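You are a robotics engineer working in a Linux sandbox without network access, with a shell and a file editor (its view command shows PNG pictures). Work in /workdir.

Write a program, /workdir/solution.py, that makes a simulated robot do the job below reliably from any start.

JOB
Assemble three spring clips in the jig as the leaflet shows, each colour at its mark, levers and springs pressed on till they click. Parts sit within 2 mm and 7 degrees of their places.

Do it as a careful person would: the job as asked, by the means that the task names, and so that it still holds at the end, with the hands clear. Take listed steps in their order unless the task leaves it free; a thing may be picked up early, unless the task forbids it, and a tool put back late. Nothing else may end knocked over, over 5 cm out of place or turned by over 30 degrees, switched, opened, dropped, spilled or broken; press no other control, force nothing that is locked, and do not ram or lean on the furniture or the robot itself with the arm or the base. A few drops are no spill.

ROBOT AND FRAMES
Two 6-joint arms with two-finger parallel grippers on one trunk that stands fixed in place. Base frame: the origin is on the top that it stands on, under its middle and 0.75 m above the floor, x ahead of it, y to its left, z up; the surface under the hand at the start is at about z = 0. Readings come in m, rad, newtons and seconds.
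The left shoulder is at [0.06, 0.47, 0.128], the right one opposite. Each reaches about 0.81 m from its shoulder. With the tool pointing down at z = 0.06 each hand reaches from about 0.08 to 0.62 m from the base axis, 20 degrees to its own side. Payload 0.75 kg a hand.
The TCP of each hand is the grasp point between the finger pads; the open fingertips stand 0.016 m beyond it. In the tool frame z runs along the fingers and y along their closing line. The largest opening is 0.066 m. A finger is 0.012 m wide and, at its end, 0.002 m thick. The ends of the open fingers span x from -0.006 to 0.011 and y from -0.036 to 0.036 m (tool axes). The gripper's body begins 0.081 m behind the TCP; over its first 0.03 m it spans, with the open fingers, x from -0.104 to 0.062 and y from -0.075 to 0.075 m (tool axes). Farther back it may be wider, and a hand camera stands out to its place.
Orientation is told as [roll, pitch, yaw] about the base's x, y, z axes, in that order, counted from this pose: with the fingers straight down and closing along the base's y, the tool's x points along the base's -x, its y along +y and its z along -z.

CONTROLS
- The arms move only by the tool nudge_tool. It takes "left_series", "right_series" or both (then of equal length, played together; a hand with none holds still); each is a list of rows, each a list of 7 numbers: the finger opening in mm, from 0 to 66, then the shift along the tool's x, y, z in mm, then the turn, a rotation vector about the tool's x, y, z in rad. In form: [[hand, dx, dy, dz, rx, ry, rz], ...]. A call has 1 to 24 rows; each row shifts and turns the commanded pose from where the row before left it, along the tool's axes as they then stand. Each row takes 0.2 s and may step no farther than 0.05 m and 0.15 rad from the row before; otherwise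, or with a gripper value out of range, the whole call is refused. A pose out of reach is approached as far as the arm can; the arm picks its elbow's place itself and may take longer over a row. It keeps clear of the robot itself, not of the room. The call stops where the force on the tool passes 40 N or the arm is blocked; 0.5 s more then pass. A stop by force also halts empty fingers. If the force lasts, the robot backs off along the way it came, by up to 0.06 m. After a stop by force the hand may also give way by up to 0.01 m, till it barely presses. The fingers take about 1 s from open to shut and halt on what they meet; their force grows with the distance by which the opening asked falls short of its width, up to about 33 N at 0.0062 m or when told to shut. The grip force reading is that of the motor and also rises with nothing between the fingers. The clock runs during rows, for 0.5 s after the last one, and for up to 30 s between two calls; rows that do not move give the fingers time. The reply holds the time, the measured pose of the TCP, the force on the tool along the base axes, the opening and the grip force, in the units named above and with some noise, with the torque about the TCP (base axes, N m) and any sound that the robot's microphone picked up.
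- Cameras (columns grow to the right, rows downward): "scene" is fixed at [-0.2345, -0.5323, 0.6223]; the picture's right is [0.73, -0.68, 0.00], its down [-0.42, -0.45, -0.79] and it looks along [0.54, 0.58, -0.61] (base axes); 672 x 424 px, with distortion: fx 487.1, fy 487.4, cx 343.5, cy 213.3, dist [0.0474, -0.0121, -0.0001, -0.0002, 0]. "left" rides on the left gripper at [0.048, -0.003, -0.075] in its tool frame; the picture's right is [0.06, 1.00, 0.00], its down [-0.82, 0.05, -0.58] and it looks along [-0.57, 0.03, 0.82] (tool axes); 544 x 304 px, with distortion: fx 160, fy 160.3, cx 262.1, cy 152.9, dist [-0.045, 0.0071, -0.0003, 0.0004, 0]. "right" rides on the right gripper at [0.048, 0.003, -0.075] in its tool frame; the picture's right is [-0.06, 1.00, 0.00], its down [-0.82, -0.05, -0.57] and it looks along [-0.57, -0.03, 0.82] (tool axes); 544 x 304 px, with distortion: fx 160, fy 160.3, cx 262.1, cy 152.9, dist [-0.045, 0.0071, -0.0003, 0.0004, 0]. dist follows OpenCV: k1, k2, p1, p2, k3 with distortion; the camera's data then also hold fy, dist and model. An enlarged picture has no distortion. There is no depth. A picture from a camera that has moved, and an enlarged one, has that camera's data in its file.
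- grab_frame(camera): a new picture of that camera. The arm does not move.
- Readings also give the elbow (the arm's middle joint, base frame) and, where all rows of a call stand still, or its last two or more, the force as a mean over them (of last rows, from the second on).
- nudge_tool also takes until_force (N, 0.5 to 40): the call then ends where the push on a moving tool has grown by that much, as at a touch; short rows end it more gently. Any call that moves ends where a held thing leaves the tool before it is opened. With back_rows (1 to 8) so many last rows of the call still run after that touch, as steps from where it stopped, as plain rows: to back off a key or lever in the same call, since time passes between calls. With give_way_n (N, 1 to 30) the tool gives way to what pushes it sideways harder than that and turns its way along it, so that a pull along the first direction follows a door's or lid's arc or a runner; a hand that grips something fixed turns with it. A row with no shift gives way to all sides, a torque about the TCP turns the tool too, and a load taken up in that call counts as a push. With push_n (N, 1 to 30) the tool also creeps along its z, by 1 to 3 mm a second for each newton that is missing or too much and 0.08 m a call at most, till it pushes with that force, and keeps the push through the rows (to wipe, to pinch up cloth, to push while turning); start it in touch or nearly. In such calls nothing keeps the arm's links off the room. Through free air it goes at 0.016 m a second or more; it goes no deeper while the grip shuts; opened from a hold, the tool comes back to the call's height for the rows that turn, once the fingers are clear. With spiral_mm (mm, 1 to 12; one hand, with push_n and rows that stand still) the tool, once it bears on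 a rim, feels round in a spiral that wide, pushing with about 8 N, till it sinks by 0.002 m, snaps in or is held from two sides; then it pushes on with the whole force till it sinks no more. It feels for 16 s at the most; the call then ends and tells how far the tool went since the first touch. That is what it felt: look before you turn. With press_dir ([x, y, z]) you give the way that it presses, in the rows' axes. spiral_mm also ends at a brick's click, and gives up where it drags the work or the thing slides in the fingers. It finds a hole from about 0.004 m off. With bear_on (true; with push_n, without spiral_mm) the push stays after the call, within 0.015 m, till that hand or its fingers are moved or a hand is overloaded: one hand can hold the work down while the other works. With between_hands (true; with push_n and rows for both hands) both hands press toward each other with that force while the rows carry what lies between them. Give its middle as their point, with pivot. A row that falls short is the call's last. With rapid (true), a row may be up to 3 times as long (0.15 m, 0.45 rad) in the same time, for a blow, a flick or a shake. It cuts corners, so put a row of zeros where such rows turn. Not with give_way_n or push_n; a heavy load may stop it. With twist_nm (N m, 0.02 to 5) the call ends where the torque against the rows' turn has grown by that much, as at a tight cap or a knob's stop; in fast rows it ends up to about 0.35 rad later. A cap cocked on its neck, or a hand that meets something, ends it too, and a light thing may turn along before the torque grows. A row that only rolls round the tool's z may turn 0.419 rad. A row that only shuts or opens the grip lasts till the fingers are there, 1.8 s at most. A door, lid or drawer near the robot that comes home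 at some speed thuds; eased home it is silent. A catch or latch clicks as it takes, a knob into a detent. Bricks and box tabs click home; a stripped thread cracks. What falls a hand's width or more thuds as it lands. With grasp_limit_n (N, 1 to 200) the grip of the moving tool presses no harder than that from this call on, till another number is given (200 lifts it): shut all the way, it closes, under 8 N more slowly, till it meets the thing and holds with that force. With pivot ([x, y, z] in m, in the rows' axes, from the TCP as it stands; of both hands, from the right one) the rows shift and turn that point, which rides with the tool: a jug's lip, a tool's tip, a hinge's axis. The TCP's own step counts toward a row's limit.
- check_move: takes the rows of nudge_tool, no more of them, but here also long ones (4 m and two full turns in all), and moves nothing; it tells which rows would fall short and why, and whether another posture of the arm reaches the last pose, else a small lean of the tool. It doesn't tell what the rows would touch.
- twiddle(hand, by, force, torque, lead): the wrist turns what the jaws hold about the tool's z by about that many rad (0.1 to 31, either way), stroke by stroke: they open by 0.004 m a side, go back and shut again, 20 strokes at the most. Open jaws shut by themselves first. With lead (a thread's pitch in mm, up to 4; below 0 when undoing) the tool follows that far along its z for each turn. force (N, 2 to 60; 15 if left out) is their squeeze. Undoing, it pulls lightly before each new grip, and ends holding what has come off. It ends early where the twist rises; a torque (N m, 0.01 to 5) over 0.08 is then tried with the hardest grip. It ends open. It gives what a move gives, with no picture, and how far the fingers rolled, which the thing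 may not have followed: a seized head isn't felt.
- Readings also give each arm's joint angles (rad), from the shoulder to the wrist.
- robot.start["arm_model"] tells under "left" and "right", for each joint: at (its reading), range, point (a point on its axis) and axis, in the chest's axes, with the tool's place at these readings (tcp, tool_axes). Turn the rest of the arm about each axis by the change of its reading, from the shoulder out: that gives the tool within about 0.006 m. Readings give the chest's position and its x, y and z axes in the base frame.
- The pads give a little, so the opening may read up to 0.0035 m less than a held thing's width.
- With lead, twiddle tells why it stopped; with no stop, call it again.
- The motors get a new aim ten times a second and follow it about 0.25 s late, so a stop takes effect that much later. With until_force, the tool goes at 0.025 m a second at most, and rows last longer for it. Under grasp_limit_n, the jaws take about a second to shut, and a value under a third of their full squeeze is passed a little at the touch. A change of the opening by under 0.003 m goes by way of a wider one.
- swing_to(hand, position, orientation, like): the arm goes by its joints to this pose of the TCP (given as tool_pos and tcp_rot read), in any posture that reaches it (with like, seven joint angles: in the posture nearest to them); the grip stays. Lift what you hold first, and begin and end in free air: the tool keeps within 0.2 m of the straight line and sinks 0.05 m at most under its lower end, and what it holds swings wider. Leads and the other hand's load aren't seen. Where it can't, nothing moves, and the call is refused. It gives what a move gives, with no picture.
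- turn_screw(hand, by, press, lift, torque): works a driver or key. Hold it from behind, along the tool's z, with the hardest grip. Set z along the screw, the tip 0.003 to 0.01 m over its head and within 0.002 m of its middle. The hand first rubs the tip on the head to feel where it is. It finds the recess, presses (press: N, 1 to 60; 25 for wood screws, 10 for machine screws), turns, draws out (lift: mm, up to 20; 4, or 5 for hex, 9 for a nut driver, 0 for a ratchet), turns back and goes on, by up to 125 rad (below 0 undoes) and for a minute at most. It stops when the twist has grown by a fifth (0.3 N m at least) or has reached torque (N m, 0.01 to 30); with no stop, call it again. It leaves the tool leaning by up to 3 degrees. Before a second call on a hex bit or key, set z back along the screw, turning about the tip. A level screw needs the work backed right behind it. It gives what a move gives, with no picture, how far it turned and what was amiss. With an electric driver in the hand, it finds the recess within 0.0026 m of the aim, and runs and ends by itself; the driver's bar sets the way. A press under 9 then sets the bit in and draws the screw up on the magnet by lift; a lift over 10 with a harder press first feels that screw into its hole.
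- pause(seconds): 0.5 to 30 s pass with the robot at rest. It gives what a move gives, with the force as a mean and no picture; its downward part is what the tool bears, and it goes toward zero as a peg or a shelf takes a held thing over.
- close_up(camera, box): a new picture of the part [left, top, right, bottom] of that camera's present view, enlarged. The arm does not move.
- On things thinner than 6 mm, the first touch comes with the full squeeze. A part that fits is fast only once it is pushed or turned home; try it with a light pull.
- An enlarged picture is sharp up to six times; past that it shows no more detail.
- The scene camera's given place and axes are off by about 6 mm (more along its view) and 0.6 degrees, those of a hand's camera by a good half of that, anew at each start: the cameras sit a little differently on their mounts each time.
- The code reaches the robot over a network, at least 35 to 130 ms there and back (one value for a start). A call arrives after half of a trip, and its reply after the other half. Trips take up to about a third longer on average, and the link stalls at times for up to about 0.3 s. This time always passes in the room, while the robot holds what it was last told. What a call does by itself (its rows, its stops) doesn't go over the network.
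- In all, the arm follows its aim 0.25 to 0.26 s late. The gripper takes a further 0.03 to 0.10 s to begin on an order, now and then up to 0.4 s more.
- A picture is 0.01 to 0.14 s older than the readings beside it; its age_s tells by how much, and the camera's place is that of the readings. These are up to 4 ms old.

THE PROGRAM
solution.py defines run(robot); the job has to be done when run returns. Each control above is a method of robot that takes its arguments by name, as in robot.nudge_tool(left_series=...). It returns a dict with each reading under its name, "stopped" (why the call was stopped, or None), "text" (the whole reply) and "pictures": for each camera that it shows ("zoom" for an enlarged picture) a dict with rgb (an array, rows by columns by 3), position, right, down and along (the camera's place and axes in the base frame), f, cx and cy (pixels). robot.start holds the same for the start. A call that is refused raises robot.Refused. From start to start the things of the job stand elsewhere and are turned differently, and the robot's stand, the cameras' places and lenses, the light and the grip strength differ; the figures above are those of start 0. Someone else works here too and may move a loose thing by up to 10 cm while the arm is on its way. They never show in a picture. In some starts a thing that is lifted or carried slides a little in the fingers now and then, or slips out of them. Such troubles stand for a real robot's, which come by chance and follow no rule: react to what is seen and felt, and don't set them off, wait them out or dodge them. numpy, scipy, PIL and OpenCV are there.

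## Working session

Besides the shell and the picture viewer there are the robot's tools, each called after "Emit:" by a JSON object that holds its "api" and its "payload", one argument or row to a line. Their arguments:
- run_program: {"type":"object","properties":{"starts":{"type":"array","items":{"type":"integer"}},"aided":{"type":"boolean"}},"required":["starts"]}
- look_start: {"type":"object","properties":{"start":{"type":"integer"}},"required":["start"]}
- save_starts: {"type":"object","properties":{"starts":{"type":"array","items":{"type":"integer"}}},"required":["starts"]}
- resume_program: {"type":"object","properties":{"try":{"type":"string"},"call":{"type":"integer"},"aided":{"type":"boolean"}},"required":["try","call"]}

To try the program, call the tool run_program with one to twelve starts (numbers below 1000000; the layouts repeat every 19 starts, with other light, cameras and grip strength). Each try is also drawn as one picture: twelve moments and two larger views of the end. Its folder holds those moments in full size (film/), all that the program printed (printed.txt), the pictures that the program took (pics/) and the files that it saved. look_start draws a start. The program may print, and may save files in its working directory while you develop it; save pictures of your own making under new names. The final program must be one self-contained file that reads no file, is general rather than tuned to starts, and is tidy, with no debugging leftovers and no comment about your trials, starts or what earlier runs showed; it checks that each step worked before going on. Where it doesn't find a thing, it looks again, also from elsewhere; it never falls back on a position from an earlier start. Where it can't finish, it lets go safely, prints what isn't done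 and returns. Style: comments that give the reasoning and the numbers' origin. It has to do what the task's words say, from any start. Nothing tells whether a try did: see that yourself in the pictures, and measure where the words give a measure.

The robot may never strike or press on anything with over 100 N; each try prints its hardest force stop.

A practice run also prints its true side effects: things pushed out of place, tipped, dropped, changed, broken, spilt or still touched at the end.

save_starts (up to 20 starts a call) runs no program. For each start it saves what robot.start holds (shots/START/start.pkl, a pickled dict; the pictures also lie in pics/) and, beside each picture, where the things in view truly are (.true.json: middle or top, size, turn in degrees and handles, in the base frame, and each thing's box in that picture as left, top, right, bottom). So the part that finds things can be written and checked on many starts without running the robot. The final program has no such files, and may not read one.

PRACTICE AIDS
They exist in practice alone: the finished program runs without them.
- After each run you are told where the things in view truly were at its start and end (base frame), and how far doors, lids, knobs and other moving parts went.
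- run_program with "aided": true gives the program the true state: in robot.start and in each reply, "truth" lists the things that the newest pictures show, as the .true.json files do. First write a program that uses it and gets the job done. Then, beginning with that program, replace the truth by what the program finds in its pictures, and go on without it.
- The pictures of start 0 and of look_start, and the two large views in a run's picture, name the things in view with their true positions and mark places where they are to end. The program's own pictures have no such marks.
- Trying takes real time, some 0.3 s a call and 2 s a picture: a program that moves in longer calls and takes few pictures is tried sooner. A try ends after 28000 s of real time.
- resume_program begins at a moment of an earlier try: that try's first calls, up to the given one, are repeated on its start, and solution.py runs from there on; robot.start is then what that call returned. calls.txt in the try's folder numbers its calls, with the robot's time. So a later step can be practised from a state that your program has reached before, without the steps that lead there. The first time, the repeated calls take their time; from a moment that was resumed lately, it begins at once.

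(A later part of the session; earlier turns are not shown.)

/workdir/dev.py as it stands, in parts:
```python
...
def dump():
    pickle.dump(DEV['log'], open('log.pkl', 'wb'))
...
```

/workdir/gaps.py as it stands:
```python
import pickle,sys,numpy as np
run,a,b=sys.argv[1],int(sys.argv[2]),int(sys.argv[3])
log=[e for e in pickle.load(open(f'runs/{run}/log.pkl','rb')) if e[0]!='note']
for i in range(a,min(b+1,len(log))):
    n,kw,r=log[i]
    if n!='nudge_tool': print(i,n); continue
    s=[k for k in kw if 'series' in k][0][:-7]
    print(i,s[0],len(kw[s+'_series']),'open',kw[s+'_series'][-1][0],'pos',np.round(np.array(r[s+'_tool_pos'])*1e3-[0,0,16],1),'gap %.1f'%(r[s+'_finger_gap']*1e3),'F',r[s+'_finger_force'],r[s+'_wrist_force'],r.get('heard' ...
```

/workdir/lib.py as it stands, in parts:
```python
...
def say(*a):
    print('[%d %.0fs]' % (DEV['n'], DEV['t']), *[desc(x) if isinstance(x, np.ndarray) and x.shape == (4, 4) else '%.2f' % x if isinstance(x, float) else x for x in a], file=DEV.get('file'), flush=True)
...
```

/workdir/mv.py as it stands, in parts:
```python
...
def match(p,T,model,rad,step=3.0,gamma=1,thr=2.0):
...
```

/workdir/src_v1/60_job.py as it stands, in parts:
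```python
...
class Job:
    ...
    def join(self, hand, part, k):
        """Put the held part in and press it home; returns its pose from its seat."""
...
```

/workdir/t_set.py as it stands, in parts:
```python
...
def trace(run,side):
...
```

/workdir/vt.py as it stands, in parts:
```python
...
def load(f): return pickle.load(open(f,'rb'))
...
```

```bash
cd /workdir && python3 t_set.py 027_start10 left 305 335; python3 gaps.py 027_start10 303 330; grep -E "settle" runs/027_start10/say.txt | cut -c1-150
```

```text
312 14 lead-sag [ 778.5  639.9  -98.1   16.5 -500.5  805.7] moved [ 779.6  633.3  -85.0   11.5 -504.7  806.6]
315 5 lead-sag [ -11.0   49.6  174.7   -2.1 -208.1  -11.7] moved [  -8.9   34.9  152.6    0.3 -188.2  -11.0]
317 3 lead-sag [  -2.1   40.4   59.3   -2.4  -84.9   -1.0] moved [  -0.3   22.7   47.2   -0.8  -76.6   -1.9]
319 2 lead-sag [  -1.2   31.6   19.0    0.4  -27.2    7.8] moved [  -1.1   11.1   10.5    5.1  -20.4    2.0]
320 2 lead-sag [  -0.0   22.2   -3.7  -10.4   -6.5   -0.0] moved [   0.2    3.8   -0.7   -5.3   -0.3   -3.3]
321 2 lead-sag [   0.0   -4.2   -2.8   -0.0   -0.1    9.3] moved [   0.0    0.2   -0.8    0.4    1.7    3.6]
322 2 lead-sag [   0.0   -4.3   -1.9   -0.0   -8.2    0.0] moved [   0.2   -0.1   -0.9    0.4    0.3   -0.0]
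323 2 lead-sag [   0.1   -4.2    7.2    0.0   -8.2   -0.0] moved [  -0.7   -0.1    2.0    1.4   -4.9   -0.6]
324 9 lead-sag [  -1.3   14.2    2.1   -1.8   -1.7   -1.0] moved [  -0.1    0.0   -0.1    0.3    0.1    0.8]
325 9 lead-sag [  -1.3   14.2    2.2   -1.8   -1.8   -2.2] moved [   0.0    0.4   -0.8    0.0    1.0   -0.0]
326 9 lead-sag [  -1.3   14.1    2.3   -1.8   -1.9   -2.2] moved [  -0.0   -0.0    0.0    0.0    0.0    0.0]
327 9 lead-sag [  -1.3   14.1    2.3   -1.8   -1.9   -2.2] moved [  -0.0   -0.0    0.0    0.0    0.0    0.0]
328 9 lead-sag [  -1.3   14.1    2.3   -1.8   -1.9   -2.2] moved [  -0.0   -0.0    0.0    0.0    0.0    0.0]
329 9 lead-sag [  -1.3   14.1    2.3   -1.8   -1.9   -2.2] moved [   0.0    0.2   -0.3   -0.0    0.4    0.0]
330 9 lead-sag [  -1.3   14.0    2.1   -1.8   -1.6   -2.2] moved [  -0.0   -0.0    0.0    0.0    0.0    0.0]
331 9 lead-sag [  -1.3   14.0    2.1   -1.8   -1.6   -2.2] moved [  -0.0   -0.0    0.0    0.0    0.0    0.0]
332 9 lead-sag [  -1.3   14.0    2.1   -1.8   -1.6   -2.2] moved [  -0.0   -0.0    0.0    0.0    0.0    0.0]
333 9 lead-sag [  -1.3   14.0    2.1   -1.8   -1.6   -2.2] moved [  -0.0   -0.0    0.0    0.0    0.0    0.0]
334 9 lead-sag [  -1.3   14.0    2.1   -1.8   -1.6   -2.2] moved [  -0.0   -0.0    0.0    0.0    0.0    0.0]
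335 9 lead-sag [  -1.3   14.0    2.1   -1.8   -1.6   -2.2] moved [  -0.0   -0.0    0.0    0.0    0.0    0.0]
sag [   0.0  -24.1   -4.5    0.0    0.0    0.0] drag [   1.5   21.3    5.5    2.0    2.0    2.5] q [   1.3    0.6    1.4   -0.1    1.1    1.3]
303 r 2 open 0.0 pos [ 156.9 -345.3   36.6] gap 34.8 F 33.1 [0.9, 2.0, -5.4]  
304 r 18 open 0.0 pos [183.2   1.5  10.9] gap 34.8 F 33.2 [0.3, 2.4, 2.6]  
305 r 2 open 0.0 pos [183.4   1.3   6.8] gap 34.8 F 33.2 [2.7, 8.1, -1.4]  
306 r 2 open 0.0 pos [183.6   2.1   3.2] gap 34.8 F 33.5 [0.2, -1.2, 12.0]  
307 r 2 open 0.0 pos [183.6   2.1   3.2] gap 34.8 F 32.9 [0.7, -1.5, 14.2]  
308 r 1 open 0.0 pos [183.7   2.1   3.2] gap 34.8 F 32.7 [0.0, -0.2, -0.3]  
309 r 2 open 41.8 pos [184.1   2.    3.3] gap 41.9 F 0.1 [0.4, 0.5, -1.6]  
310 r 2 open 41.8 pos [184.7   3.3  25. ] gap 41.9 F 0.0 [0.4, 0.4, -3.9]  
311 r 17 open 41.8 pos [ 221.9 -280.9  225. ] gap 41.9 F 0.1 [3.9, 3.7, 0.2]  
312 l 14 open 66.0 pos [180.8   0.7  94.5] gap 65.7 F 0.1 [-1.9, 10.8, -2.5]  
313 close_up
314 check_move
315 l 5 open 39.8 pos [184.1   3.5  32.4] gap 39.6 F 0.1 [0.6, -2.7, 3.1]  
316 close_up
317 l 3 open 39.8 pos [183.8   4.4   8.1] gap 39.6 F 0.0 [1.4, -3.5, 2.8]  
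318 close_up
319 l 2 open 39.8 pos [183.2   4.8  -0.2] gap 39.6 F 0.1 [0.5, -3.0, 3.2]  
320 l 2 open 39.8 pos [184.    5.1  -1.8] gap 39.6 F 0.0 [-1.1, 4.2, 1.8]  
321 l 2 open 39.8 pos [183.9   5.2  -1.7] gap 39.6 F 0.0 [-0.2, 1.5, -0.9]  
322 l 2 open 39.8 pos [183.8   4.9  -1.4] gap 39.6 F 0.1 [-1.4, 5.6, -1.5]  
323 l 2 open 39.8 pos [183.9   4.6  -1.9] gap 39.6 F 0.0 [0.4, -0.5, -2.3]  
324 l 9 open 39.8 pos [183.9   4.6  -1.9] gap 39.6 F 0.0 [-1.1, 2.1, 4.5]  
325 l 9 open 39.8 pos [183.9   4.6  -1.9] gap 39.5 F 0.0 [-1.4, 4.1, 3.4]  
326 l 9 open 39.8 pos [183.9   4.6  -1.9] gap 39.6 F 0.2 [-0.9, 1.2, 5.5]  
327 l 9 open 39.8 pos [183.9   4.6  -1.9] gap 39.6 F 0.0 [-0.7, 1.6, 4.5]  
328 l 9 open 39.8 pos [183.9   4.6  -1.9] gap 39.6 F 0.0 [-0.4, 1.9, 4.3]  
329 l 9 open 39.8 pos [183.9   4.6  -1.9] gap 39.6 F 0.0 [-0.4, 1.1, 5.1]  
330 l 9 open 39.8 pos [183.9   4.6  -1.9] gap 39.6 F 0.0 [-0.6, 0.6, 4.4]  
[38 53s]   settle True 2 calls 2s [ 0.9  1.2 -8.2] -> [ 0.62  0.01  0.21 -3.24 -1.68 -1.88] habit [1. 0.]
[47 73s]   settle True 3 calls 7s [ -1.2  -2.2 -10.6] -> [-0.73 -0.75 -0.54 -6.75 -6.99 -4.79] habit [-3.  2.]
[50 77s]   settle True 2 calls 4s [-0.8 -1.1 -2.8] -> [ 0.19 -0.73 -0.74 -2.04 -3.97 -3.97] habit [-3.  2.]
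[64 101s]   settle True 10 calls 21s [-0.  -1.2 -2.6] -> [ 0.27 -0.56 -0.89 -6.4  -6.5   1.49] habit [-6.  5.]
[78 119s]   settle True 10 calls 16s [ 1.4 -3.  -1.7] -> [ 0.92 -0.87 -0.41 -3.58 -4.25 -2.4 ] habit [-5.  3.]
[95 135s]   settle True 1 calls 1s [-0.7 -1.1 -9.8] -> [ 0.32 -0.29  0.07 -1.18 -2.1   0.54] habit [-4.  4.]
[101 145s]   settle True 2 calls 3s [ 0.2 -0.6 -6.4] -> [ 1.34  0.02  1.12  1.22 -5.51 -4.44] habit [-6.  3.]
[121 169s]   settle True 7 calls 8s [ 1.2  0.1 -7.6] -> [ 0.53  0.42 -0.03  0.7   4.7  -1.92] habit [-3.  2.]
[127 177s]   settle True 1 calls 2s [  2.8   1.4 -13.8] -> [-0.29 -0.65  0.04 -1.69  0.55  4.6 ] habit [-1.  1.]
[130 182s]   settle True 2 calls 5s [-0.3 -0.5 -2.2] -> [0.14 0.45 0.44 3.63 2.92 6.19] habit [-1. -0.]
[172 237s]   settle False 25 calls 37s [ -0.9  -1.9 -11. ] -> [ 1.19 -1.43  0.74 -5.74 -6.4   1.53] habit [-4.  4.]
[182 254s]   settle True 5 calls 10s [  1.4  -3.9 -12.9] -> [ -0.14  -0.4   -1.3  -10.79  -7.73  -2.56] habit [-4.  4.]
[185 258s]   settle True 2 calls 4s [-0.4 -0.8 -3.6] -> [-0.18  0.48  0.88 -7.6  -8.58  0.43] habit [-7.  6.]
[215 296s]   settle True 13 calls 20s [ 0.8  0.2 -7.9] -> [-0.41  0.43 -0.44  0.99 -0.98  1.01] habit [ 2. -1.]
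[222 308s]   settle True 2 calls 5s [-0.8  3.8 -8.3] -> [ 1.11  0.1   0.57  0.71 -2.72 -0.22] habit [ 1. -3.]
[239 345s]   settle True 16 calls 37s [ 1.1  0.  -1.5] -> [-0.25 -0.1  -0.64  3.3   2.26 -2.52] habit [ 1. -2.]
[264 380s]   settle True 6 calls 12s [-0.6  0.1 -8.4] -> [ 0.04  0.32 -0.13  7.44 -4.86  0.01] habit [ 2. -0.]
[273 398s]   settle True 3 calls 7s [  3.4   1.9 -13.3] -> [ 0.35 -0.99 -0.57  3.01  3.09 -3.09] habit [ 1. -1.]
[279 403s]   settle True 5 calls 5s [ 0.6 -0.8 -2.5] -> [-0.04 -0.15  0.41  1.92 -0.47  0.16] habit [ 0. -1.]
[300 425s]   settle True 2 calls 4s [ 0.  -0.3 -8. ] -> [ 0.7   0.64  0.08  1.15 -4.78 -4.65] habit [ 2. -2.]
[305 433s]   settle True 1 calls 1s [ 0.  -1.4 -3.8] -> [-0.2  -1.35  0.33 -1.54 -0.35 -3.8 ] habit [0. 1.]
[343 502s]   settle False 25 calls 53s [ 0.6 -1.5 -9.8] -> [ 1.   -1.61  0.49 -4.1  -5.71 -2.  ] habit [-4.  7.]
[369 562s]   settle False 25 calls 60s [ 0.3 -1.7 -0. ] -> [ 0.7  -1.29  0.3  -2.84 -6.84 -2.45] habit [-4.  7.]
[395 621s]   settle False 25 calls 60s [ 0.3 -1.6 -0. ] -> [ 0.57 -1.14  0.27 -5.85 -7.59  2.84] habit [-4.  7.]
[421 681s]   settle False 25 calls 60s [ 0.3 -1.6 -0.1] -> [ 0.62 -1.15  0.4  -4.85 -8.61  2.79] habit [-4.  7.]
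[447 741s]   settle False 25 calls 60s [ 0.2 -1.5 -0. ] -> [ 0.37 -1.17  0.05 -6.32 -7.32  3.27] habit [-4.  7.]
[453 751s]   settle True 2 calls 5s [  2.6  -4.2 -17.6] -> [ 0.24 -0.81 -0.59 -0.69 -5.66  5.47] habit [-3.  5.]
[479 784s]   settle False 25 calls 34s [-0.2 -0.6 -3.2] -> [ 1.9  -1.13  0.33 -5.02 -6.99 -3.17] habit [-7. 10.]
[492 802s]   settle True 11 calls 17s [ 2.8 -3.9  1.4] -> [ 0.04 -0.8  -0.44 -1.82 -7.86 -3.39] habit [-7. 10.]
[518 833s]   settle False 25 calls 31s [-0.3 -1.3 -2.5] -> [ 1.77 -0.55  1.06 -0.5  -7.07  1.83] habit [-10.  11.]
[545 864s]   settle False 25 calls 30s [ 2.8 -2.2  0.5] -> [ 0.81 -1.72 -0.33 -4.84 -9.7   1.94] habit [-10.  12.]
[549 868s]   settle True 2 calls 2s [ 1.6 -3.5 -0.9] -> [ 0.95 -0.61 -1.37 -3.8  -6.58  1.25] habit [-10.  12.]
[575 894s]   settle False 25 calls 26s [ 1.  -0.5 -3.7] -> [ 0.09 -0.99 -2.14 -4.31 -1.09  1.72] habit [-10.  13.]
[589 913s]   settle True 12 calls 18s [ 0.5 -2.2 -4.8] -> [ 0.95 -1.17  0.56 -3.33 -7.7  -0.9 ] habit [-10.  14.]
[615 942s]   settle False 25 calls 29s [ 0.4 -1.3 -1.4] -> [ 1.61 -0.32 -3.   -3.66 -8.81  2.3 ] habit [-10.  15.]
[636 966s]   settle True 19 calls 20s [ 0.4 -5.7 -9.1] -> [ 0.54 -3.1   1.3  -7.   -4.55 -5.64] habit [-6. 14.]
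[673 1030s]   settle False 25 calls 54s [ 0.4 -3.1 -7.1] -> [  1.03  -1.48   0.56  -2.56 -10.15  -0.86] habit [-5. 11.]
[699 1089s]   settle False 25 calls 60s [ 0.9 -1.7 -0. ] -> [ 1.17 -1.49  0.32  0.64 -9.11  0.64] habit [-5. 11.]
[725 1149s]   settle False 25 calls 60s [ 0.9 -1.7  0. ] -> [ 1.11 -1.59  0.43  1.11 -9.63  0.23] habit [-5. 11.]
[751 1207s]   settle False 25 calls 58s [ 0.8 -1.9  0.1] -> [ 1.01 -1.58  0.41  0.58 -4.22  2.37] habit [-5. 11.]
[777 1266s]   settle False 25 calls 58s [ 0.8 -2.   0. ] -> [ 1.24 -1.48  0.42  0.7  -5.2   1.59] habit [-5. 11.]
[800 1294s]   settle True 19 calls 23s [  1.9  -3.3 -18.5] -> [ 0.88  0.2  -1.38  0.68 -3.59  0.24] habit [-5.  7.]
[826 1338s]   settle False 25 calls 44s [ 0.9 -0.  -4.4] -> [-0.98  1.05 -5.93 -2.55 -1.6   3.8 ] habit [-7.  8.]
[834 1347s]   settle True 6 calls 8s [-0.5  0.6 -8.2] -> [ 0.77 -0.79 -1.19 -3.31 -7.06 -3.27] habit [-8. 10.]
[860 1382s]   settle False 25 calls 35s [ 0.4 -0.9 -3.7] -> [ 1.26 -0.65  0.03 -3.54 -6.04 -4.1 ] habit [-7.  8.]
[887 1420s]   settle False 25 calls 37s [ 1.2 -1.2 -4.5] -> [ 1.94 -0.88  1.31 -3.08 -5.91  0.34] habit [-8.  8.]
[914 1465s]   settle False 25 calls 45s [ 2.1 -1.6 -2.5] -> [ 0.41 -0.53  0.64 -0.68 -2.43 -1.87] habit [-8.  5.]
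[941 1517s]   settle False 25 calls 51s [ 0.9 -2.6 -0.4] -> [ 0.57  0.45 -0.92  2.86  0.23  1.6 ] habit [-8.  1.]
```

```bash
cd /workdir && cat > t_fric.py <<'E'
from t_set import *
import glob
np.set_printoptions(formatter={'float':lambda x:'%5.1f'%x})
ALL={}
for d in sorted(glob.glob('runs/02[47]*')):
    for side in ('left','right'):
        run=d[5:]; T=trace(run,side); log=[e for e in pickle.load(open(d+'/log.pkl','rb')) if e[0]!='note']
        rows=[]
        for i,(n,l,m,s,dr,q,J) in T.items():
            r=log[i][2]
            rows.append((i,n,l,m,s,dr,q,J,r[side+'_tool_pos'][2]*1e3-16,r[side+'_wrist_force']))
        ALL[run,side]=rows
pickle.dump(ALL,open('v/fric.pkl','wb'))
E
time python3 t_fric.py && cat > t_fric2.py <<'E'
import pickle,numpy as np
np.set_printoptions(formatter={'float':lambda x:'%5.1f'%x},linewidth=200)
A=pickle.load(open('v/fric.pkl','rb'))
for (run,side),rows in A.items():
    out=[]
    for j in range(6):
        L=np.array([(l[j]-s[j]-m[j],m[j],dr[j]) for i,n,l,m,s,dr,q,J,z,f in rows if abs(m[j])>8 and abs(m[j])<80 and n<=4 and f[2]<8])
        if len(L)<4 or (L[:,1]>0).sum()<2 or (L[:,1]<0).sum()<2: out.append('   -     -  '); continue
        p=np.median(L[L[:,1]>0,0]); q=np.median(L[L[:,1]<0,0])
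        out.append('%5.1f %5.1f '%((p+q)/2,(p-q)/2-(np.median(L[:,2]) if j==1 else 0)))
    print(run[4:].ljust(8),side[0],'|'.join(out))
E
python3 t_fric2.py
```

```text
start0   l   0.6   1.2 | -2.4  -0.0 |  0.8   7.2 |   -     -  |  0.6   4.7 | -1.1   1.8 
start0   r    -     -  | -2.7  -0.4 |  2.4   6.0 |   -     -  | -3.0   1.4 |  1.6   0.5 
start10  l    -     -  | -5.7   4.0 |  4.6   3.5 |   -     -  | -2.1   2.0 |   -     -  
start10  r  -4.6 -23.2 | 16.0  -4.6 | 44.4  20.2 |  7.2  -5.4 | -9.0  -0.3 | 53.1   0.3 
start11  l    -     -  | -2.5   1.9 |  4.8   2.0 |  0.2   0.0 | -7.2  -1.3 |  5.4  -2.7 
start11  r    -     -  |  0.2   1.0 |  1.4   3.5 |  3.7  -1.5 | -2.4   1.2 | -0.9   2.7 
start12  l    -     -  |   -     -  |   -     -  |   -     -  |  4.1   3.1 |   -     -  
start12  r    -     -  |   -     -  |   -     -  |   -     -  |   -     -  |   -     -  
start4   l    -     -  | -3.7   4.2 |  0.0   0.7 | -1.0   1.6 | -2.1   3.7 |   -     -  
start4   r   0.2   0.9 | -4.1   3.7 |  3.3   1.2 |  1.3   3.2 | -2.5   1.9 | -1.9   2.6 
start7   l    -     -  | -3.5  -0.7 |  4.6   2.0 |   -     -  | -3.9  -0.1 |  0.4   1.3 
start7   r    -     -  | -4.9   2.0 |  5.8   1.4 |   -     -  | -5.8  -0.9 |   -     -  
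start8   l    -     -  | -3.5   0.8 |  0.7   5.6 |   -     -  | -0.6   3.0 | -2.0  -0.2 
start8   r    -     -  | -2.4   3.1 |  0.1   5.0 |   -     -  |  0.7   2.8 |  0.2   4.5 
start9   l    -     -  | -5.9   0.5 |  5.0   2.4 |   -     -  | -4.4   2.4 |  1.3   1.2 
start9   r   0.7   0.9 | -2.7  -0.1 |  1.2   4.8 | -0.7   2.8 | -1.1   2.9 |  1.1  -0.5 
start10  l    -     -  | -5.1   0.9 |  9.2  -0.3 |   -     -  | -7.0  -2.2 |  3.8  -1.5 
start10  r    -     -  | -4.7   1.8 |  2.9   4.7 |   -     -  | -6.0   2.3 |  1.9   6.0 
start12  l    -     -  | -3.9  -1.6 |  5.5   0.6 | -1.5  -1.0 | -4.5   0.2 | -0.1   1.0 
start12  r    -     -  | -1.8   1.2 |  1.3   2.1 |  1.3   1.2 | -2.1   1.3 | -1.9   4.3 
start16  l    -     -  | -1.0   3.7 |  1.9   5.2 |  0.7  -1.1 | -2.0   1.7 | -0.4  -0.6 
start16  r    -     -  | -1.6   2.6 |  1.4   4.8 |  0.7   1.1 | -1.1   2.6 | -0.0   4.0 
start20  l    -     -  | -5.1   2.5 |  4.2   2.6 |   -     -  | -2.2   1.5 |   -     -  
start20  r   0.9   2.1 | -3.4   3.2 |  2.6   4.9 |   -     -  | -2.5   1.1 |  2.2   1.3 
start21  l    -     -  | -2.0   1.4 | -1.2   2.5 |   -     -  |  0.2   1.4 |   -     -  
start21  r    -     -  | -3.7   1.7 |  3.5   3.2 | -0.5   1.4 | -2.7   2.5 |   -     -  
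start22  l  -0.3   3.4 | -4.6   2.1 |  2.3   5.4 | -0.2   2.9 | -1.5   1.9 | -3.1   2.6 
start22  r    -     -  | -2.8   1.2 |  0.4   3.5 |   -     -  |  2.7   3.1 | -2.5   2.6 
start24  l    -     -  | -3.4   3.1 |  3.5   2.6 |   -     -  | -1.2   1.9 |   -     -  
start24  r    -     -  | -2.4   0.4 |  1.3   4.2 |   -     -  | -2.3   1.6 | -3.1   6.3 
start25  l  -0.7   2.2 | -1.4  -1.1 |  1.4   5.7 |  1.7   2.4 | -2.3   2.8 |  0.9   2.8 
start25  r    -     -  | -3.1   2.9 |  1.8   2.7 |  0.0  -0.3 | -0.9   2.4 |   -     -  
start32  l    -     -  | -2.7   3.2 |  3.1   3.8 | -0.5  -0.6 | -2.3   0.8 | -2.6   3.3 
start32  r    -     -  | -2.3   1.5 |  2.2   1.9 |   -     -  | -1.2   2.8 | -0.2  -0.4 
start33  l    -     -  | -0.5   2.7 | -0.7   4.8 |   -     -  | -0.8   0.4 |  2.3   0.2 
start33  r    -     -  | -5.9   4.2 |  3.6   3.9 | -3.8   2.0 | -3.9   1.2 | -1.9   1.7 
start34  l    -     -  | -1.5   0.9 |  0.4   6.4 |   -     -  | -0.1   5.4 |   -     -  
start34  r    -     -  | -3.2   0.1 |  3.9   2.6 | -1.0   1.5 | -3.9   2.1 |  1.2   1.4 
start36  l    -     -  | -2.1   3.0 |  1.1   3.8 |  4.7   5.4 |  0.1   3.4 |   -     -  
start36  r    -     -  | -3.8   2.9 |  2.1   5.4 |  0.0   0.9 | -2.9   1.4 |  0.0   2.6 
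real	0m11.276s
user	0m8.190s
sys	0m1.154s
```

```bash
cd /workdir && python3 - <<'E'
import pickle,numpy as np
log=pickle.load(open('runs/027_start10/log.pkl','rb'))
for i in list(range(319,336))+list(range(345,352)):
    n,kw,r=log[i]
    if n=='nudge_tool': print(i,kw['left_series'][:2],r['left_tool_pos'],r['left_tcp_rot'],r['left_joint angles'])
print(log[330][2]['text'])
E
python3 t_set.py 027_start10 left 452 480
```

```text
319 [[39.8, 1.3, -0.5, 8.5, -0.0012, 0.0028, -0.0055], [39.8, -0.0, 0.0, -0.0, -0.0, -0.0, -0.0]] [0.1832, 0.0048, 0.0158] [0.031, -0.056, -0.045] [1.337, 0.579, 0.0, 1.445, -0.066, 1.133, 1.321]
320 [[39.8, -2.2, -3.3, -2.4, 0.0084, -0.0078, 0.0077], [39.8, 0.0, 0.0, 0.0, -0.0, 0.0, 0.0]] [0.184, 0.0051, 0.0142] [0.035, -0.06, -0.051] [1.337, 0.583, 0.0, 1.442, -0.072, 1.133, 1.318]
321 [[39.8, -0.1, -1.3, -10.8, 0.0166, -0.0003, -0.0095], [39.8, 0.0, 0.0, -0.0, -0.0, 0.0, -0.0]] [0.1839, 0.0052, 0.0143] [0.035, -0.059, -0.047] [1.337, 0.585, 0.0, 1.442, -0.072, 1.134, 1.321]
322 [[39.8, -0.2, -1.2, 0.2, 0.006, -0.0009, 0.0055], [39.8, -0.0, -0.0, -0.0, -0.0, 0.0, -0.0]] [0.1838, 0.0049, 0.0146] [0.035, -0.058, -0.047] [1.337, 0.583, 0.0, 1.442, -0.072, 1.134, 1.321]
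323 [[39.8, 1.1, 2.6, 2.0, -0.0078, 0.0027, 0.0006], [39.8, -0.0, 0.0, 0.0, 0.0, -0.0, -0.0]] [0.1839, 0.0046, 0.0141] [0.032, -0.057, -0.047] [1.337, 0.583, 0.0, 1.443, -0.07, 1.129, 1.321]
324 [[39.8, -0.1, 1.6, 8.0, -0.0163, 0.0043, 0.0008], [39.8, -0.0, 0.0, -0.0, 0.0, -0.0, 0.0]] [0.1839, 0.0046, 0.0141] [0.032, -0.057, -0.045] [1.337, 0.583, 0.0, 1.443, -0.07, 1.129, 1.321]
325 [[39.8, -0.0, 0.0, -0.0, 0.0001, 0.0003, 0.0001], [39.8, -0.0, 0.0, -0.0, -0.0, -0.0, 0.0]] [0.1839, 0.0046, 0.0141] [0.032, -0.057, -0.045] [1.337, 0.583, 0.0, 1.443, -0.07, 1.131, 1.321]
326 [[39.8, -0.0, 0.0, -0.0, -0.0006, 0.0001, 0.0], [39.8, -0.0, 0.0, -0.0, -0.0, 0.0, 0.0]] [0.1839, 0.0046, 0.0141] [0.032, -0.057, -0.045] [1.337, 0.583, 0.0, 1.443, -0.07, 1.131, 1.321]
327 [[39.8, -0.0, 0.0, -0.0, -0.0, 0.0, 0.0], [39.8, -0.0, 0.0, -0.0, -0.0, 0.0, 0.0]] [0.1839, 0.0046, 0.0141] [0.032, -0.057, -0.045] [1.337, 0.583, 0.0, 1.443, -0.07, 1.131, 1.321]
328 [[39.8, -0.0, 0.0, -0.0, -0.0, 0.0, 0.0], [39.8, -0.0, 0.0, -0.0, -0.0, 0.0, 0.0]] [0.1839, 0.0046, 0.0141] [0.032, -0.057, -0.045] [1.337, 0.583, 0.0, 1.443, -0.07, 1.131, 1.321]
329 [[39.8, -0.0, 0.0, -0.0, -0.0, 0.0, 0.0], [39.8, -0.0, 0.0, -0.0, -0.0, 0.0, 0.0]] [0.1839, 0.0046, 0.0141] [0.032, -0.057, -0.045] [1.337, 0.585, 0.0, 1.442, -0.07, 1.131, 1.321]
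330 [[39.8, -0.0, 0.0, -0.1, -0.0003, 0.0001, 0.0], [39.8, -0.0, 0.0, 0.0, 0.0, -0.0, 0.0]] [0.1839, 0.0046, 0.0141] [0.032, -0.057, -0.045] [1.337, 0.585, 0.0, 1.442, -0.07, 1.131, 1.321]
331 [[39.8, -0.0, 0.0, 0.0, 0.0, -0.0, 0.0], [39.8, -0.0, 0.0, 0.0, 0.0, -0.0, 0.0]] [0.1839, 0.0046, 0.0141] [0.032, -0.057, -0.045] [1.337, 0.585, 0.0, 1.442, -0.07, 1.131, 1.321]
332 [[39.8, -0.0, 0.0, 0.0, 0.0, -0.0, 0.0], [39.8, -0.0, 0.0, 0.0, 0.0, -0.0, 0.0]] [0.1839, 0.0046, 0.0141] [0.032, -0.057, -0.045] [1.337, 0.585, 0.0, 1.442, -0.07, 1.131, 1.321]
333 [[39.8, -0.0, 0.0, 0.0, 0.0, -0.0, 0.0], [39.8, -0.0, 0.0, 0.0, 0.0, -0.0, 0.0]] [0.1839, 0.0046, 0.0141] [0.032, -0.057, -0.045] [1.337, 0.585, 0.0, 1.442, -0.07, 1.131, 1.321]
334 [[39.8, -0.0, 0.0, 0.0, 0.0, -0.0, 0.0], [39.8, -0.0, 0.0, 0.0, 0.0, -0.0, 0.0]] [0.1839, 0.0046, 0.0141] [0.032, -0.057, -0.045] [1.337, 0.585, 0.0, 1.442, -0.07, 1.131, 1.321]
335 [[39.8, -0.0, 0.0, 0.0, 0.0, -0.0, 0.0], [39.8, -0.0, 0.0, 0.0, 0.0, -0.0, 0.0]] [0.1839, 0.0046, 0.0141] [0.032, -0.057, -0.045] [1.337, 0.585, 0.0, 1.442, -0.07, 1.131, 1.321]
345 [[39.8, 0.8, -0.1, 0.0, -0.0002, 0.0004, 0.0037], [39.8, 0.0, 0.0, 0.0, -0.0, 0.0, -0.0]] [0.1839, 0.0047, 0.0141] [0.032, -0.057, -0.045] [1.337, 0.583, 0.0, 1.443, -0.07, 1.131, 1.321]
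346 [[39.8, -0.7, 0.3, 0.5, -0.0006, -0.0002, -0.0035], [39.8, -0.0, 0.0, -0.0, 0.0, 0.0, -0.0]] [0.1839, 0.0046, 0.0141] [0.032, -0.057, -0.045] [1.337, 0.583, 0.0, 1.443, -0.07, 1.131, 1.321]
347 [[39.8, -0.1, -0.1, -0.0, 0.0002, -0.0, -0.0001], [39.8, 0.0, 0.0, -0.0, -0.0, -0.0, -0.0]] [0.1839, 0.0046, 0.0141] [0.032, -0.057, -0.045] [1.337, 0.583, 0.0, 1.443, -0.07, 1.129, 1.321]
348 [[39.8, 0.0, 0.0, -0.0, 0.0006, -0.0002, -0.0], [39.8, 0.0, 0.0, -0.0, 0.0, 0.0, -0.0]] [0.184, 0.0043, 0.0142] [0.032, -0.057, -0.045] [1.337, 0.583, 0.0, 1.443, -0.07, 1.129, 1.321]
349 [[39.8, 0.0, -0.3, -0.1, 0.0004, -0.0001, 0.0002], [39.8, 0.0, 0.0, -0.0, 0.0, -0.0, 0.0]] [0.184, 0.0043, 0.0142] [0.032, -0.057, -0.045] [1.337, 0.585, 0.0, 1.442, -0.07, 1.131, 1.321]
350 [[39.8, 0.0, -0.0, -0.0, -0.0008, 0.0002, -0.0], [39.8, 0.0, -0.0, -0.0, 0.0, -0.0, -0.0]] [0.184, 0.0044, 0.0142] [0.032, -0.056, -0.045] [1.337, 0.585, 0.0, 1.442, -0.07, 1.133, 1.319]
351 [[39.8, 0.1, 0.1, -0.0, -0.0007, 0.0007, 0.0008], [39.8, -0.0, -0.0, -0.0, -0.0, -0.0, -0.0]] [0.184, 0.0043, 0.0142] [0.032, -0.056, -0.045] [1.337, 0.585, 0.0, 1.44, -0.068, 1.133, 1.319]
t: 470.6
left_tool_pos: [0.1839, 0.0046, 0.0141]
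left_tcp_rot: [0.032, -0.057, -0.045]
left_wrist_force: [-0.6, 0.6, 4.4]
left_mean force: [-0.84, 0.79, 4.3]
left_moment: [-0.08, 0.0, 0.02]
left_finger_gap: 0.0396
left_finger_force: 0.0
left_joint angles: [1.337, 0.585, 0.0, 1.442, -0.07, 1.131, 1.321]
left_elbow: [0.1101, 0.261, 0.3461]
right_tool_pos: [0.2206, -0.2829, 0.2428]
right_tcp_rot: [-0.023, 0.019, -0.045]
right_wrist_force: [1.4, 1.4, -0.1]
right_mean force: [1.3, 1.68, -0.18]
right_moment: [0.01, -0.06, -0.01]
right_finger_gap: 0.0419
right_finger_force: 0.0
right_joint angles: [0.86, -0.351, 0.0, 1.881, 0.002, 1.642, 0.904]
right_elbow: [0.0288, -0.506, 0.4301]
left joints allow a turn about the tool's z of: [4.363, -1.745]
chest position: [0.0001, -0.0001, 0.128]
chest axes: [[1.0, 0.0, 0.0], [0.0, 1.0, 0.0], [0.0, 0.0, 1.0]]
452 2 lead-sag [  -4.9   77.3  -47.4    0.3    7.8   -1.0] moved [  -5.0   55.2  -34.2    3.3    2.3   -4.3]
453 9 lead-sag [   1.3  -24.5   -0.7    1.8   -1.6    2.2] moved [  -0.5   -1.5  -11.8    5.1    7.2   -0.7]
455 2 lead-sag [   4.1   28.4    5.6   -9.9   -0.0   14.7] moved [   0.3   10.1   -1.6   -5.2    4.1    8.8]
456 2 lead-sag [   3.8  -31.9    5.9    0.0   -8.9    0.1] moved [   1.5   -0.2   -2.1   -0.3   -0.9   -1.6]
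457 9 lead-sag [   0.4  -11.9    0.4   -1.8   -1.8    2.3] moved [  -0.6   -1.4    2.2    2.3   -2.0    0.5]
458 9 lead-sag [  -0.2   -9.3    0.7   -1.8   -2.0    2.2] moved [  -0.2   -1.2    1.6   -0.0   -1.4   -0.1]
459 9 lead-sag [   0.4   -4.2    0.3   -1.8   -1.6    2.1] moved [   0.0    0.0  -15.9   -0.0   11.5   -0.4]
460 2 lead-sag [  -0.1   -3.8   26.0   -6.7  -16.2   -0.1] moved [   0.1   -1.5   17.5   -4.6  -11.3    0.0]
461 9 lead-sag [   1.3    3.6    1.5    1.8   -1.9    2.2] moved [  -0.9    2.3  -15.0    4.5   12.6   -0.4]
462 2 lead-sag [   3.7   -3.6   24.5   -6.6  -17.7    7.6] moved [   0.2   -0.3    1.3   -4.9   -2.5    0.3]
463 2 lead-sag [   3.5   -3.9   23.6   -0.0  -15.4   -0.1] moved [   0.1    0.5   -0.4    3.3   -0.5   -5.6]
464 2 lead-sag [   3.6   -3.7   23.4    0.0  -14.4   13.1] moved [   0.1   -1.0    2.1    4.1   -0.6    7.0]
465 2 lead-sag [   3.4   -4.1   22.3   -9.1  -14.5    0.1] moved [   0.2   -1.2    7.9   -4.8   -4.1   -0.2]
466 2 lead-sag [  -0.0   -3.7    6.8    0.0   -9.7   -0.0] moved [   0.1    1.0   -2.2    0.0    1.4   -0.0]
467 2 lead-sag [  -0.0   -4.0    7.4   -0.0  -11.4   -0.0] moved [  -0.1    1.0   -4.3    0.4    1.4   -0.2]
468 9 lead-sag [   1.3   18.2    2.9   -0.2   -1.7    2.2] moved [  -0.4    6.8   -2.0    1.5    1.1   -0.2]
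469 9 lead-sag [   1.4  -27.5    3.3   -1.8   -1.8    2.3] moved [   0.8   -0.8  -19.1    0.6   13.7    0.4]
470 2 lead-sag [   0.1  -39.9   46.4   -6.8  -29.2    0.1] moved [  -1.0   -0.7    7.0    0.7   -4.6   -0.3]
471 2 lead-sag [   3.9  -38.7   39.0   -7.5  -23.9    0.1] moved [  -0.2   -6.1   19.9   -2.4  -12.0   -3.0]
472 2 lead-sag [   4.0   -6.7   11.0    0.0  -12.0    9.4] moved [   1.1   -2.2    6.9    1.1   -3.5    8.5]
473 2 lead-sag [  -0.0   -6.4    9.2   -0.0   -7.9   -0.1] moved [   0.1   -0.7    0.6    0.1   -0.2    0.1]
474 2 lead-sag [  -0.0   -6.4   -0.3   -0.0   -7.7   -0.1] moved [  -0.5   -0.1   -0.1    2.3   -2.3   -0.3]
475 2 lead-sag [   0.0   -6.9    0.8   -8.4   -0.1    0.0] moved [   0.1   -0.5    0.4   -1.9    0.2    0.1]
476 2 lead-sag [  -0.0   -6.8    0.1   -6.5    0.0    0.0] moved [  -0.1    0.2   -0.3   -0.0    0.1   -0.1]
477 2 lead-sag [   3.2   -6.7    0.3    0.0    0.1   -0.1] moved [   0.0   -0.3   -0.1   -0.0    0.2   -0.0]
478 2 lead-sag [   3.2   -6.6    0.4    0.0   -0.1   -0.1] moved [   2.4    0.3   -0.5    0.2    0.2    2.1]
479 2 lead-sag [   0.0   -6.6    9.8   -6.8   -6.6   -0.0] moved [  -0.1   -0.7    0.7   -0.0   -0.0   -0.0]
480 2 lead-sag [   0.0  -13.0   -1.6    0.1   10.1    0.4] moved [   0.1   -1.7    2.6    1.7   12.1   -0.6]
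sag [   0.0  -28.2   -4.9    0.0    0.0    0.0] drag [   1.5   24.3    5.5    2.0    2.0    2.5] q [   1.2    0.9    0.7   -0.1    1.6    1.2]
```

```bash
cd /workdir && cat > t_st.py <<'E'
from lib import *
import glob,re
rows=[]
for d in sorted(glob.glob(sys.argv[1])):
    log=[e for e in pickle.load(open(d+'/log.pkl','rb')) if e[0]!='note']; part=None; mode=None
    for l in open(d+'/say.txt'):
        m=re.search(r'located (?:\w+ )?(\w+) (left|right)',l)
        if m: part,side,mode=m[1],m[2],'pick'
        if 'part in seat' in l:
            mode='hover' if abs(float(l.split('(')[1].split()[2]))<14 else 'coarse'
        if re.search(r'\] .* in seat .*\[',l): mode='push'
        if ' held ' in l: mode='down'
        m=re.match(r'\[(\d+).*settle (\w+) (\d+) calls',l)
        if m:
            r=log[int(m[1])][2]
            if side+'_tool_pos' not in r: continue
            p=1e3*np.array(r[side+'_tool_pos']); s=norm(p+[0,0,200]-[60,470 if side=='left' else -470,128])
            rows.append((part,mode,s,int(m[3]),m[2]=='True'))
for part in ('base','lever','spring'):
  for mode in ('pick','hover','push'):
    o=[]
    for a,b in ((0,400),(400,480),(480,520),(520,545),(545,565),(565,580),(580,700)):
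        R=[r for r in rows if r[:2]==(part,mode) and a<r[2]<=b]
        o.append('%3d n%3d c%4.1f f%3.0f%%'%(a,len(R),np.mean([r[3] for r in R]),100-100*np.mean([r[4] for r in R])) if R else ' '*20)
    print(part.ljust(6),mode.ljust(5),'|'.join(o))
E
python3 t_st.py 'runs/02[347]*'
```

```text
base   pick    0 n137 c 2.9 f  1%|400 n 23 c 3.6 f  0%|480 n  8 c 9.2 f 12%|520 n  3 c17.0 f 67%|                    |565 n  1 c 3.0 f  0%|                    
base   hover   0 n  1 c 3.0 f  0%|400 n 34 c 2.1 f  0%|480 n 10 c 2.1 f  0%|520 n 20 c 4.0 f  0%|545 n  1 c 4.0 f  0%|565 n 18 c 4.1 f  0%|580 n  8 c 3.1 f  0%
base   push                      |                    |                    |                    |                    |                    |                    
lever  pick    0 n131 c 8.0 f 22%|400 n  3 c 9.0 f 33%|480 n 11 c22.8 f 91%|520 n  1 c 7.0 f  0%|                    |                    |                    
lever  hover                     |400 n 34 c 8.1 f  6%|480 n 23 c 6.0 f  0%|520 n 27 c 9.3 f  7%|545 n  5 c 6.4 f  0%|565 n 20 c18.2 f 50%|580 n  3 c15.7 f 33%
lever  push                      |                    |                    |                    |                    |                    |                    
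spring pick    0 n 27 c 2.8 f  0%|400 n 49 c 5.6 f 10%|480 n 20 c 4.3 f  5%|520 n 30 c 3.4 f  0%|545 n  4 c 4.2 f  0%|565 n  5 c 6.2 f  0%|580 n  9 c 7.4 f 11%
spring hover                     |400 n 45 c 4.3 f  0%|480 n 28 c 6.8 f  7%|520 n 18 c 6.6 f  0%|545 n  6 c23.2 f 83%|565 n  6 c 3.2 f  0%|580 n  2 c 3.0 f  0%
spring push                      |400 n 21 c 2.9 f  0%|480 n 14 c 4.4 f  7%|520 n  7 c 3.7 f  0%|545 n  1 c25.0 f100%|                    |                    
```

```bash
cd /workdir && awk -F'[][ ]' '$2>=278 && $2<=349' runs/027_start21/say.txt | grep -v TEXT | cut -c1-170 | head -70; python3 gaps.py 027_start21 290 306
```

```text
[280 443s]   fit spring 0.90 (53.71 3.38 -84.24 | -0.1 -0.1 86.3)
[280 443s]   identify 0.90 0.48 [1.581 1.478 1.395]
[280 443s] located spring left (398.64 189.13 10.22 | 0.0 0.0 86.3)
[281 443s] grasp 0 0
[283 448s]   fit spring 0.95 (2.19 3.53 -42.18 | 0.0 0.1 -5.6)
[285 450s]   fit spring 0.88 (2.04 -1.16 -14.77 | 0.1 0.1 0.2)
[286 451s]   settle True 1 calls 1s [-1.3 -0.4 -9.8] -> [ 0.59 -0.38  0.25 -0.21 -4.02 -4.68] habit [ 1. -3.]
[287 451s]   fit spring 0.90 (1.35 -0.65 -4.74 | 0.4 0.0 -0.2)
[288 453s] held (0.88 0.00 -4.02 | 0.0 -0.1 0.0) 11.80
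[292 460s]   fit spring 0.86 (0.78 0.05 -4.02 | 0.3 -0.1 -0.4)
[292 460s]   jig 0.82 (284.36 -46.97 20.34 | -0.1 -0.1 -0.6)
[292 460s]   fit lever 0.95 (7.90 -1.14 -23.14 | -0.1 -0.2 -0.0)
[292 460s] part in seat (1.37 1.15 24.05 | 0.4 0.1 -0.4)
[294 464s]   settle True 2 calls 4s [ -1.3  -1.4 -11.8] -> [-0.39 -0.56  0.37  0.37  1.28 -1.24] habit [ 1. -5.]
[295 464s]   fit spring 0.94 (0.85 0.14 -4.02 | 0.8 -0.0 0.0)
[295 464s]   jig 0.66 (285.12 -46.88 19.81 | 0.4 -0.3 0.0)
[295 464s]   fit lever 0.84 (8.68 -0.18 -11.09 | 0.7 -0.3 -0.0)
[295 464s] part in seat (0.63 0.41 12.01 | 0.1 0.3 0.0)
[298 470s]   settle True 3 calls 6s [-0.5 -0.7 -1.7] -> [-0.26  0.24 -0.75  2.07 -2.75 -1.61] habit [ 1. -5.]
[300 471s]   fit spring 0.93 (0.84 0.22 -4.02 | 1.2 0.1 0.4)
[300 471s]   jig 0.68 (285.03 -46.75 20.23 | -0.0 1.0 -0.0)
[300 471s]   fit lever 0.97 (9.15 -0.24 -3.90 | 0.2 0.7 -0.1)
[300 471s] part in seat (0.12 0.45 4.67 | 1.0 -0.6 0.4)
[304 480s]   jig 0.53 (284.85 -47.40 20.80 | -0.3 -0.4 -0.3)
[304 480s]   fit spring 0.34 (0.46 1.88 -25.41 | 5.1 2.7 -12.5)
[304 480s] spring in seat (0.01 1.57 7.27 | 4.8 2.7 -12.4) [1.321 1.225 1.124]
[304 480s] TROUBLE the spring is not in its place
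[308 486s]   jig 0.66 (284.58 -46.97 20.30 | -0.0 -0.1 -0.2)
[308 486s]   fit spring 0.39 (1.87 0.19 -30.67 | 1.4 0.7 0.2)
[308 486s] spring in seat (0.17 -0.22 0.86 | 1.3 0.7 0.2) [1.181 0.879 0.805]
[314 496s]   fit spring 0.31 (41.98 -1.91 -80.32 | -0.1 0.1 -8.7)
[314 496s]   identify 0.31 0.82 [1.382 1.032 0.327]
[317 502s]   fit spring 0.88 (55.19 2.21 -82.98 | 0.0 -0.5 161.4)
[317 502s]   identify 0.88 0.46 [1.334 1.222 1.094]
[317 502s] located spring right (431.73 -88.77 8.83 | 0.0 0.0 161.5)
[318 502s] grasp 0 0
[321 510s]   fit spring 0.98 (0.78 -0.20 -40.59 | -0.2 0.2 0.7)
[323 512s]   fit spring 0.84 (0.40 0.17 -13.50 | -0.1 -0.0 0.4)
[329 525s]   settle True 6 calls 13s [ 1.  -0.5 -8.5] -> [ 0.17  0.56  0.06  2.81  0.91 -2.47] habit [-4. -1.]
[330 525s]   fit spring 0.75 (0.61 0.39 -4.65 | -0.1 -0.1 0.2)
[331 527s] held (1.42 0.00 -5.26 | 0.0 -0.0 0.0) 11.80
[335 536s]   fit spring 0.95 (0.63 0.03 -5.26 | 0.1 -0.0 1.2)
[335 536s]   jig 0.73 (281.42 -48.07 18.83 | 0.1 0.1 0.3)
[335 536s]   fit lever 0.28 (9.28 -0.04 -27.20 | 0.3 0.2 0.1)
[335 536s] part in seat (-0.11 0.19 26.80 | -0.3 -0.3 1.1)
[336 539s]   settle True 1 calls 3s [  0.2   0.1 -14.5] -> [-0.13 -0.22 -0.64  0.51 -1.17 -6.82] habit [-5.  1.]
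[337 539s]   fit spring 0.90 (0.75 0.06 -5.26 | 0.2 -0.1 0.3)
[337 539s]   jig 0.43 (281.42 -48.18 19.41 | -0.1 0.1 0.2)
[337 539s]   fit lever 0.16 (9.01 -0.34 -12.65 | -0.1 -0.1 0.9)
[337 539s] part in seat (0.13 0.52 12.30 | 0.3 -0.0 -0.5)
[343 555s]   settle True 6 calls 16s [-0.  -0.2 -2. ] -> [-0.38 -0.03 -0.65 -6.34  0.7  10.08] habit [-5.  1.]
[345 556s]   fit spring 0.88 (0.77 0.09 -5.26 | 0.3 -0.2 0.4)
[345 556s]   jig 0.43 (281.39 -48.26 19.57 | -0.2 0.1 0.2)
[345 556s]   fit lever 0.13 (8.89 -0.34 -11.21 | -0.4 0.0 0.9)
[345 556s] part in seat (0.28 0.66 10.85 | 0.7 -0.2 -0.6)
[349 563s]   jig 0.57 (281.61 -47.90 19.29 | 0.4 -0.3 0.4)
[349 563s]   fit spring 0.53 (-0.44 -2.03 -42.96 | 2.3 1.3 0.7)
[349 563s] spring in seat (0.15 -0.32 0.66 | 2.6 1.3 -0.3) [1.268 0.763 0.693]
[349 563s] TROUBLE the spring is not in its place
[349 563s] FAILED Can't pickle <class '<run_path>.Trouble'>: import of module '<run_path>' failed
290 l 24 open 0.0 pos [273.4  17.2  54.9] gap 11.8 F 33.2 [-4.4, 9.6, -0.4]  
291 l 2 open 0.0 pos [273.   16.3  49.1] gap 11.8 F 33.2 [-0.4, 3.1, 0.9]  
292 close_up
293 l 2 open 0.0 pos [273.2  16.7  36.9] gap 11.8 F 32.8 [1.2, -2.0, 3.0]  
294 l 2 open 0.0 pos [272.5  15.8  36.7] gap 11.8 F 32.6 [3.6, -7.9, 1.0]  
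295 close_up
296 l 2 open 0.0 pos [272.5  14.7  36.6] gap 11.8 F 33.3 [2.8, -3.2, 1.3]  
297 l 9 open 0.0 pos [272.7  14.5  36.2] gap 11.8 F 33.9 [-1.3, 3.9, 1.3]  
298 l 9 open 0.0 pos [272.4  14.8  35.8] gap 11.8 F 32.8 [-2.3, 4.8, -0.1]  
299 l 2 open 0.0 pos [272.1  15.5  29.3] gap 11.8 F 32.3 [-2.9, 7.4, -0.9]  
300 close_up
301 l 2 open 18.6 pos [272.3  15.2  29.3] gap 14.6 F 0.1 [-3.2, 4.4, 2.1]  
302 l 2 open 18.6 pos [272.1  15.5  51.7] gap 14.6 F 0.0 [-0.2, 0.1, -4.9]  
303 l 4 open 50.0 pos [272.   15.2  53.4] gap 49.4 F 0.1 [2.1, -3.1, -2.3]  
304 close_up
305 l 2 open 50.0 pos [272.7  14.4  67.9] gap 49.4 F 0.0 [0.3, 0.9, -5.2]  
306 l 3 open 50.0 pos [271.1  14.7  52.7] gap 49.4 F 0.1 [1.7, -2.2, 3.4]  
```

```bash
cd /workdir && awk -F'[][ ]' '$2>=339 && $2<=484' runs/027_start22/say.txt | grep -v "stops so far: 0, the hardest at 0 N'\]$" | cut -c1-170 | head -90
```

```text
[339 516s]   fit spring 0.66 (65.11 -1.19 -93.68 | -0.2 0.4 97.0)
[339 516s]   identify 0.66 0.48 [1.447 1.338 1.236]
[339 516s] located spring right (408.85 -89.45 0.54 | 0.0 0.0 96.8)
[340 516s] TEXT ['every row is in reach']
[340 516s] grasp 0 0
[342 521s]   fit spring 0.91 (3.70 0.82 -33.09 | 0.1 -0.2 3.7)
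[344 522s]   fit spring 0.85 (4.25 0.63 -12.87 | 0.2 -0.1 0.3)
[350 535s]   settle True 6 calls 12s [-1.   2.6 -7.9] -> [-0.91 -0.15 -0.04 -6.31  6.29  4.45] habit [ 4. -5.]
[351 535s]   fit spring 0.84 (2.71 0.77 -4.27 | 0.4 0.1 0.5)
[369 576s]   settle True 18 calls 41s [-0.9  1.1  0.7] -> [-0.8  -0.43 -0.38 -2.97  5.77  2.63] habit [ 4. -7.]
[370 576s]   fit spring 0.82 (2.67 0.48 -5.33 | 0.4 -0.1 0.0)
[371 578s] held (0.92 0.00 -6.56 | 0.0 0.1 0.0) 11.90
[375 585s]   fit spring 0.84 (3.34 -0.08 -6.56 | 0.1 0.1 0.2)
[375 585s] SLID (0.92 0.00 -6.56 | 0.0 0.1 0.0) (3.34 -0.08 -6.56 | 0.1 0.1 0.2) 11.90
[375 585s]   jig 0.77 (281.68 3.25 19.60 | -0.1 -0.3 0.5)
[375 585s]   fit lever 0.94 (6.04 0.06 -26.98 | -0.1 -0.1 0.4)
[375 585s] part in seat (5.74 -0.16 25.32 | 0.2 0.2 -0.2)
[377 590s]   settle True 2 calls 5s [ -5.6   0.5 -13. ] -> [-0.83 -1.29 -0.9  -7.44  2.58  2.35] habit [ 2. -6.]
[378 590s]   fit spring 0.94 (3.45 -0.14 -6.55 | -0.4 -0.1 -0.3)
[378 590s]   jig 0.71 (282.28 2.83 19.35 | -0.4 -0.4 -0.1)
[378 590s]   fit lever 0.93 (10.85 -1.80 -14.56 | -0.7 0.0 0.2)
[378 590s] part in seat (1.02 1.59 12.93 | 0.4 -0.1 -0.6)
[384 603s]   settle True 6 calls 12s [-0.8 -1.3 -2.6] -> [-0.43 -0.14 -0.82  1.32  3.    8.53] habit [ 2. -6.]
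[386 604s]   fit spring 0.91 (3.49 -0.09 -6.54 | -0.2 -0.3 -0.2)
[386 604s]   jig 0.72 (282.00 3.21 20.20 | 0.2 -0.2 -0.1)
[386 604s]   fit lever 0.96 (11.27 0.22 -6.42 | 0.8 -0.2 0.6)
[386 604s] part in seat (0.64 -0.24 4.81 | -1.0 -0.1 -0.8)
[390 609s]   jig 0.78 (281.87 3.23 19.89 | 0.3 0.1 0.0)
[390 609s]   fit spring 1.00 (1.39 -2.89 -33.41 | 1.3 -0.8 0.2)
[390 609s] spring in seat (0.24 0.07 1.47 | 1.0 -1.1 -0.3) [1.556 1.435 1.312]
[395 619s]   settle True 3 calls 6s [-0.4 -1.2 -3.6] -> [-0.55 -0.66 -0.42 -0.41  2.73  1.39] habit [ 1. -6.]
[406 630s]   jig 0.79 (282.13 3.10 20.13 | 0.1 0.1 0.1)
[406 630s]   fit spring 1.00 (-4.83 -8.99 -33.12 | -3.2 -0.3 4.8)
[406 630s] spring in seat (-0.03 -0.11 1.25 | -1.9 -1.4 3.9) [1.358 1.248 1.136]
[433 680s]   settle False 25 calls 46s [-1.4 -1.8 -4.9] -> [ -1.58  -2.05  -2.02 -10.05   6.59   6.91] habit [ 1. -5.]
[444 692s]   jig 0.64 (282.14 2.97 19.94 | -0.0 0.0 0.1)
[444 692s]   fit spring 0.98 (-6.26 -9.54 -30.48 | 1.1 -0.2 -5.7)
[444 692s] spring in seat (0.00 -0.50 1.52 | 3.3 -1.4 -2.8) [1.675 1.548 1.415]
[457 722s]   settle True 11 calls 26s [-1.3 -1.9 -4.7] -> [-0.25 -0.37 -0.73 -1.88  0.16  7.63] habit [ 2. -4.]
[468 733s]   jig 0.68 (282.34 2.81 20.01 | 0.2 0.1 0.1)
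[468 733s]   fit spring 0.98 (-3.91 -8.31 -31.73 | 0.9 -0.7 -0.3)
[468 733s] spring in seat (0.20 0.21 1.30 | 2.3 -1.5 -4.6) [1.485 1.369 1.248]
[468 733s] TROUBLE the spring does not go home
[472 737s]   jig 0.74 (281.79 2.92 19.66 | -0.1 0.1 0.1)
[472 737s]   fit spring 1.00 (-0.59 -0.63 -30.92 | 2.1 -0.9 -3.9)
[472 737s] spring in seat (0.03 0.19 1.47 | 2.5 -1.1 -4.2) [1.542 1.418 1.299]
[477 749s]   settle True 3 calls 6s [-0.8 -1.3 -4.8] -> [-0.82 -0.3  -0.77  0.49  0.74  5.54] habit [ 0. -1.]
[480 752s] TEXT ['heard: snap']
[484 756s]   jig 0.65 (282.02 2.51 20.04 | 0.2 -0.0 0.2)
[484 756s]   fit spring 0.98 (-2.83 -3.74 -32.68 | 1.9 -0.5 0.8)
[484 756s] spring in seat (-0.26 0.45 0.93 | 2.2 -0.7 -4.5) [1.59  1.465 1.34 ]
[484 756s] RESULT spring 2 True (-0.26 0.45 0.93 | 2.2 -0.7 -4.5)
[484 756s] FAILED Can't pickle <class '<run_path>.Trouble'>: import of module '<run_path>' failed
```

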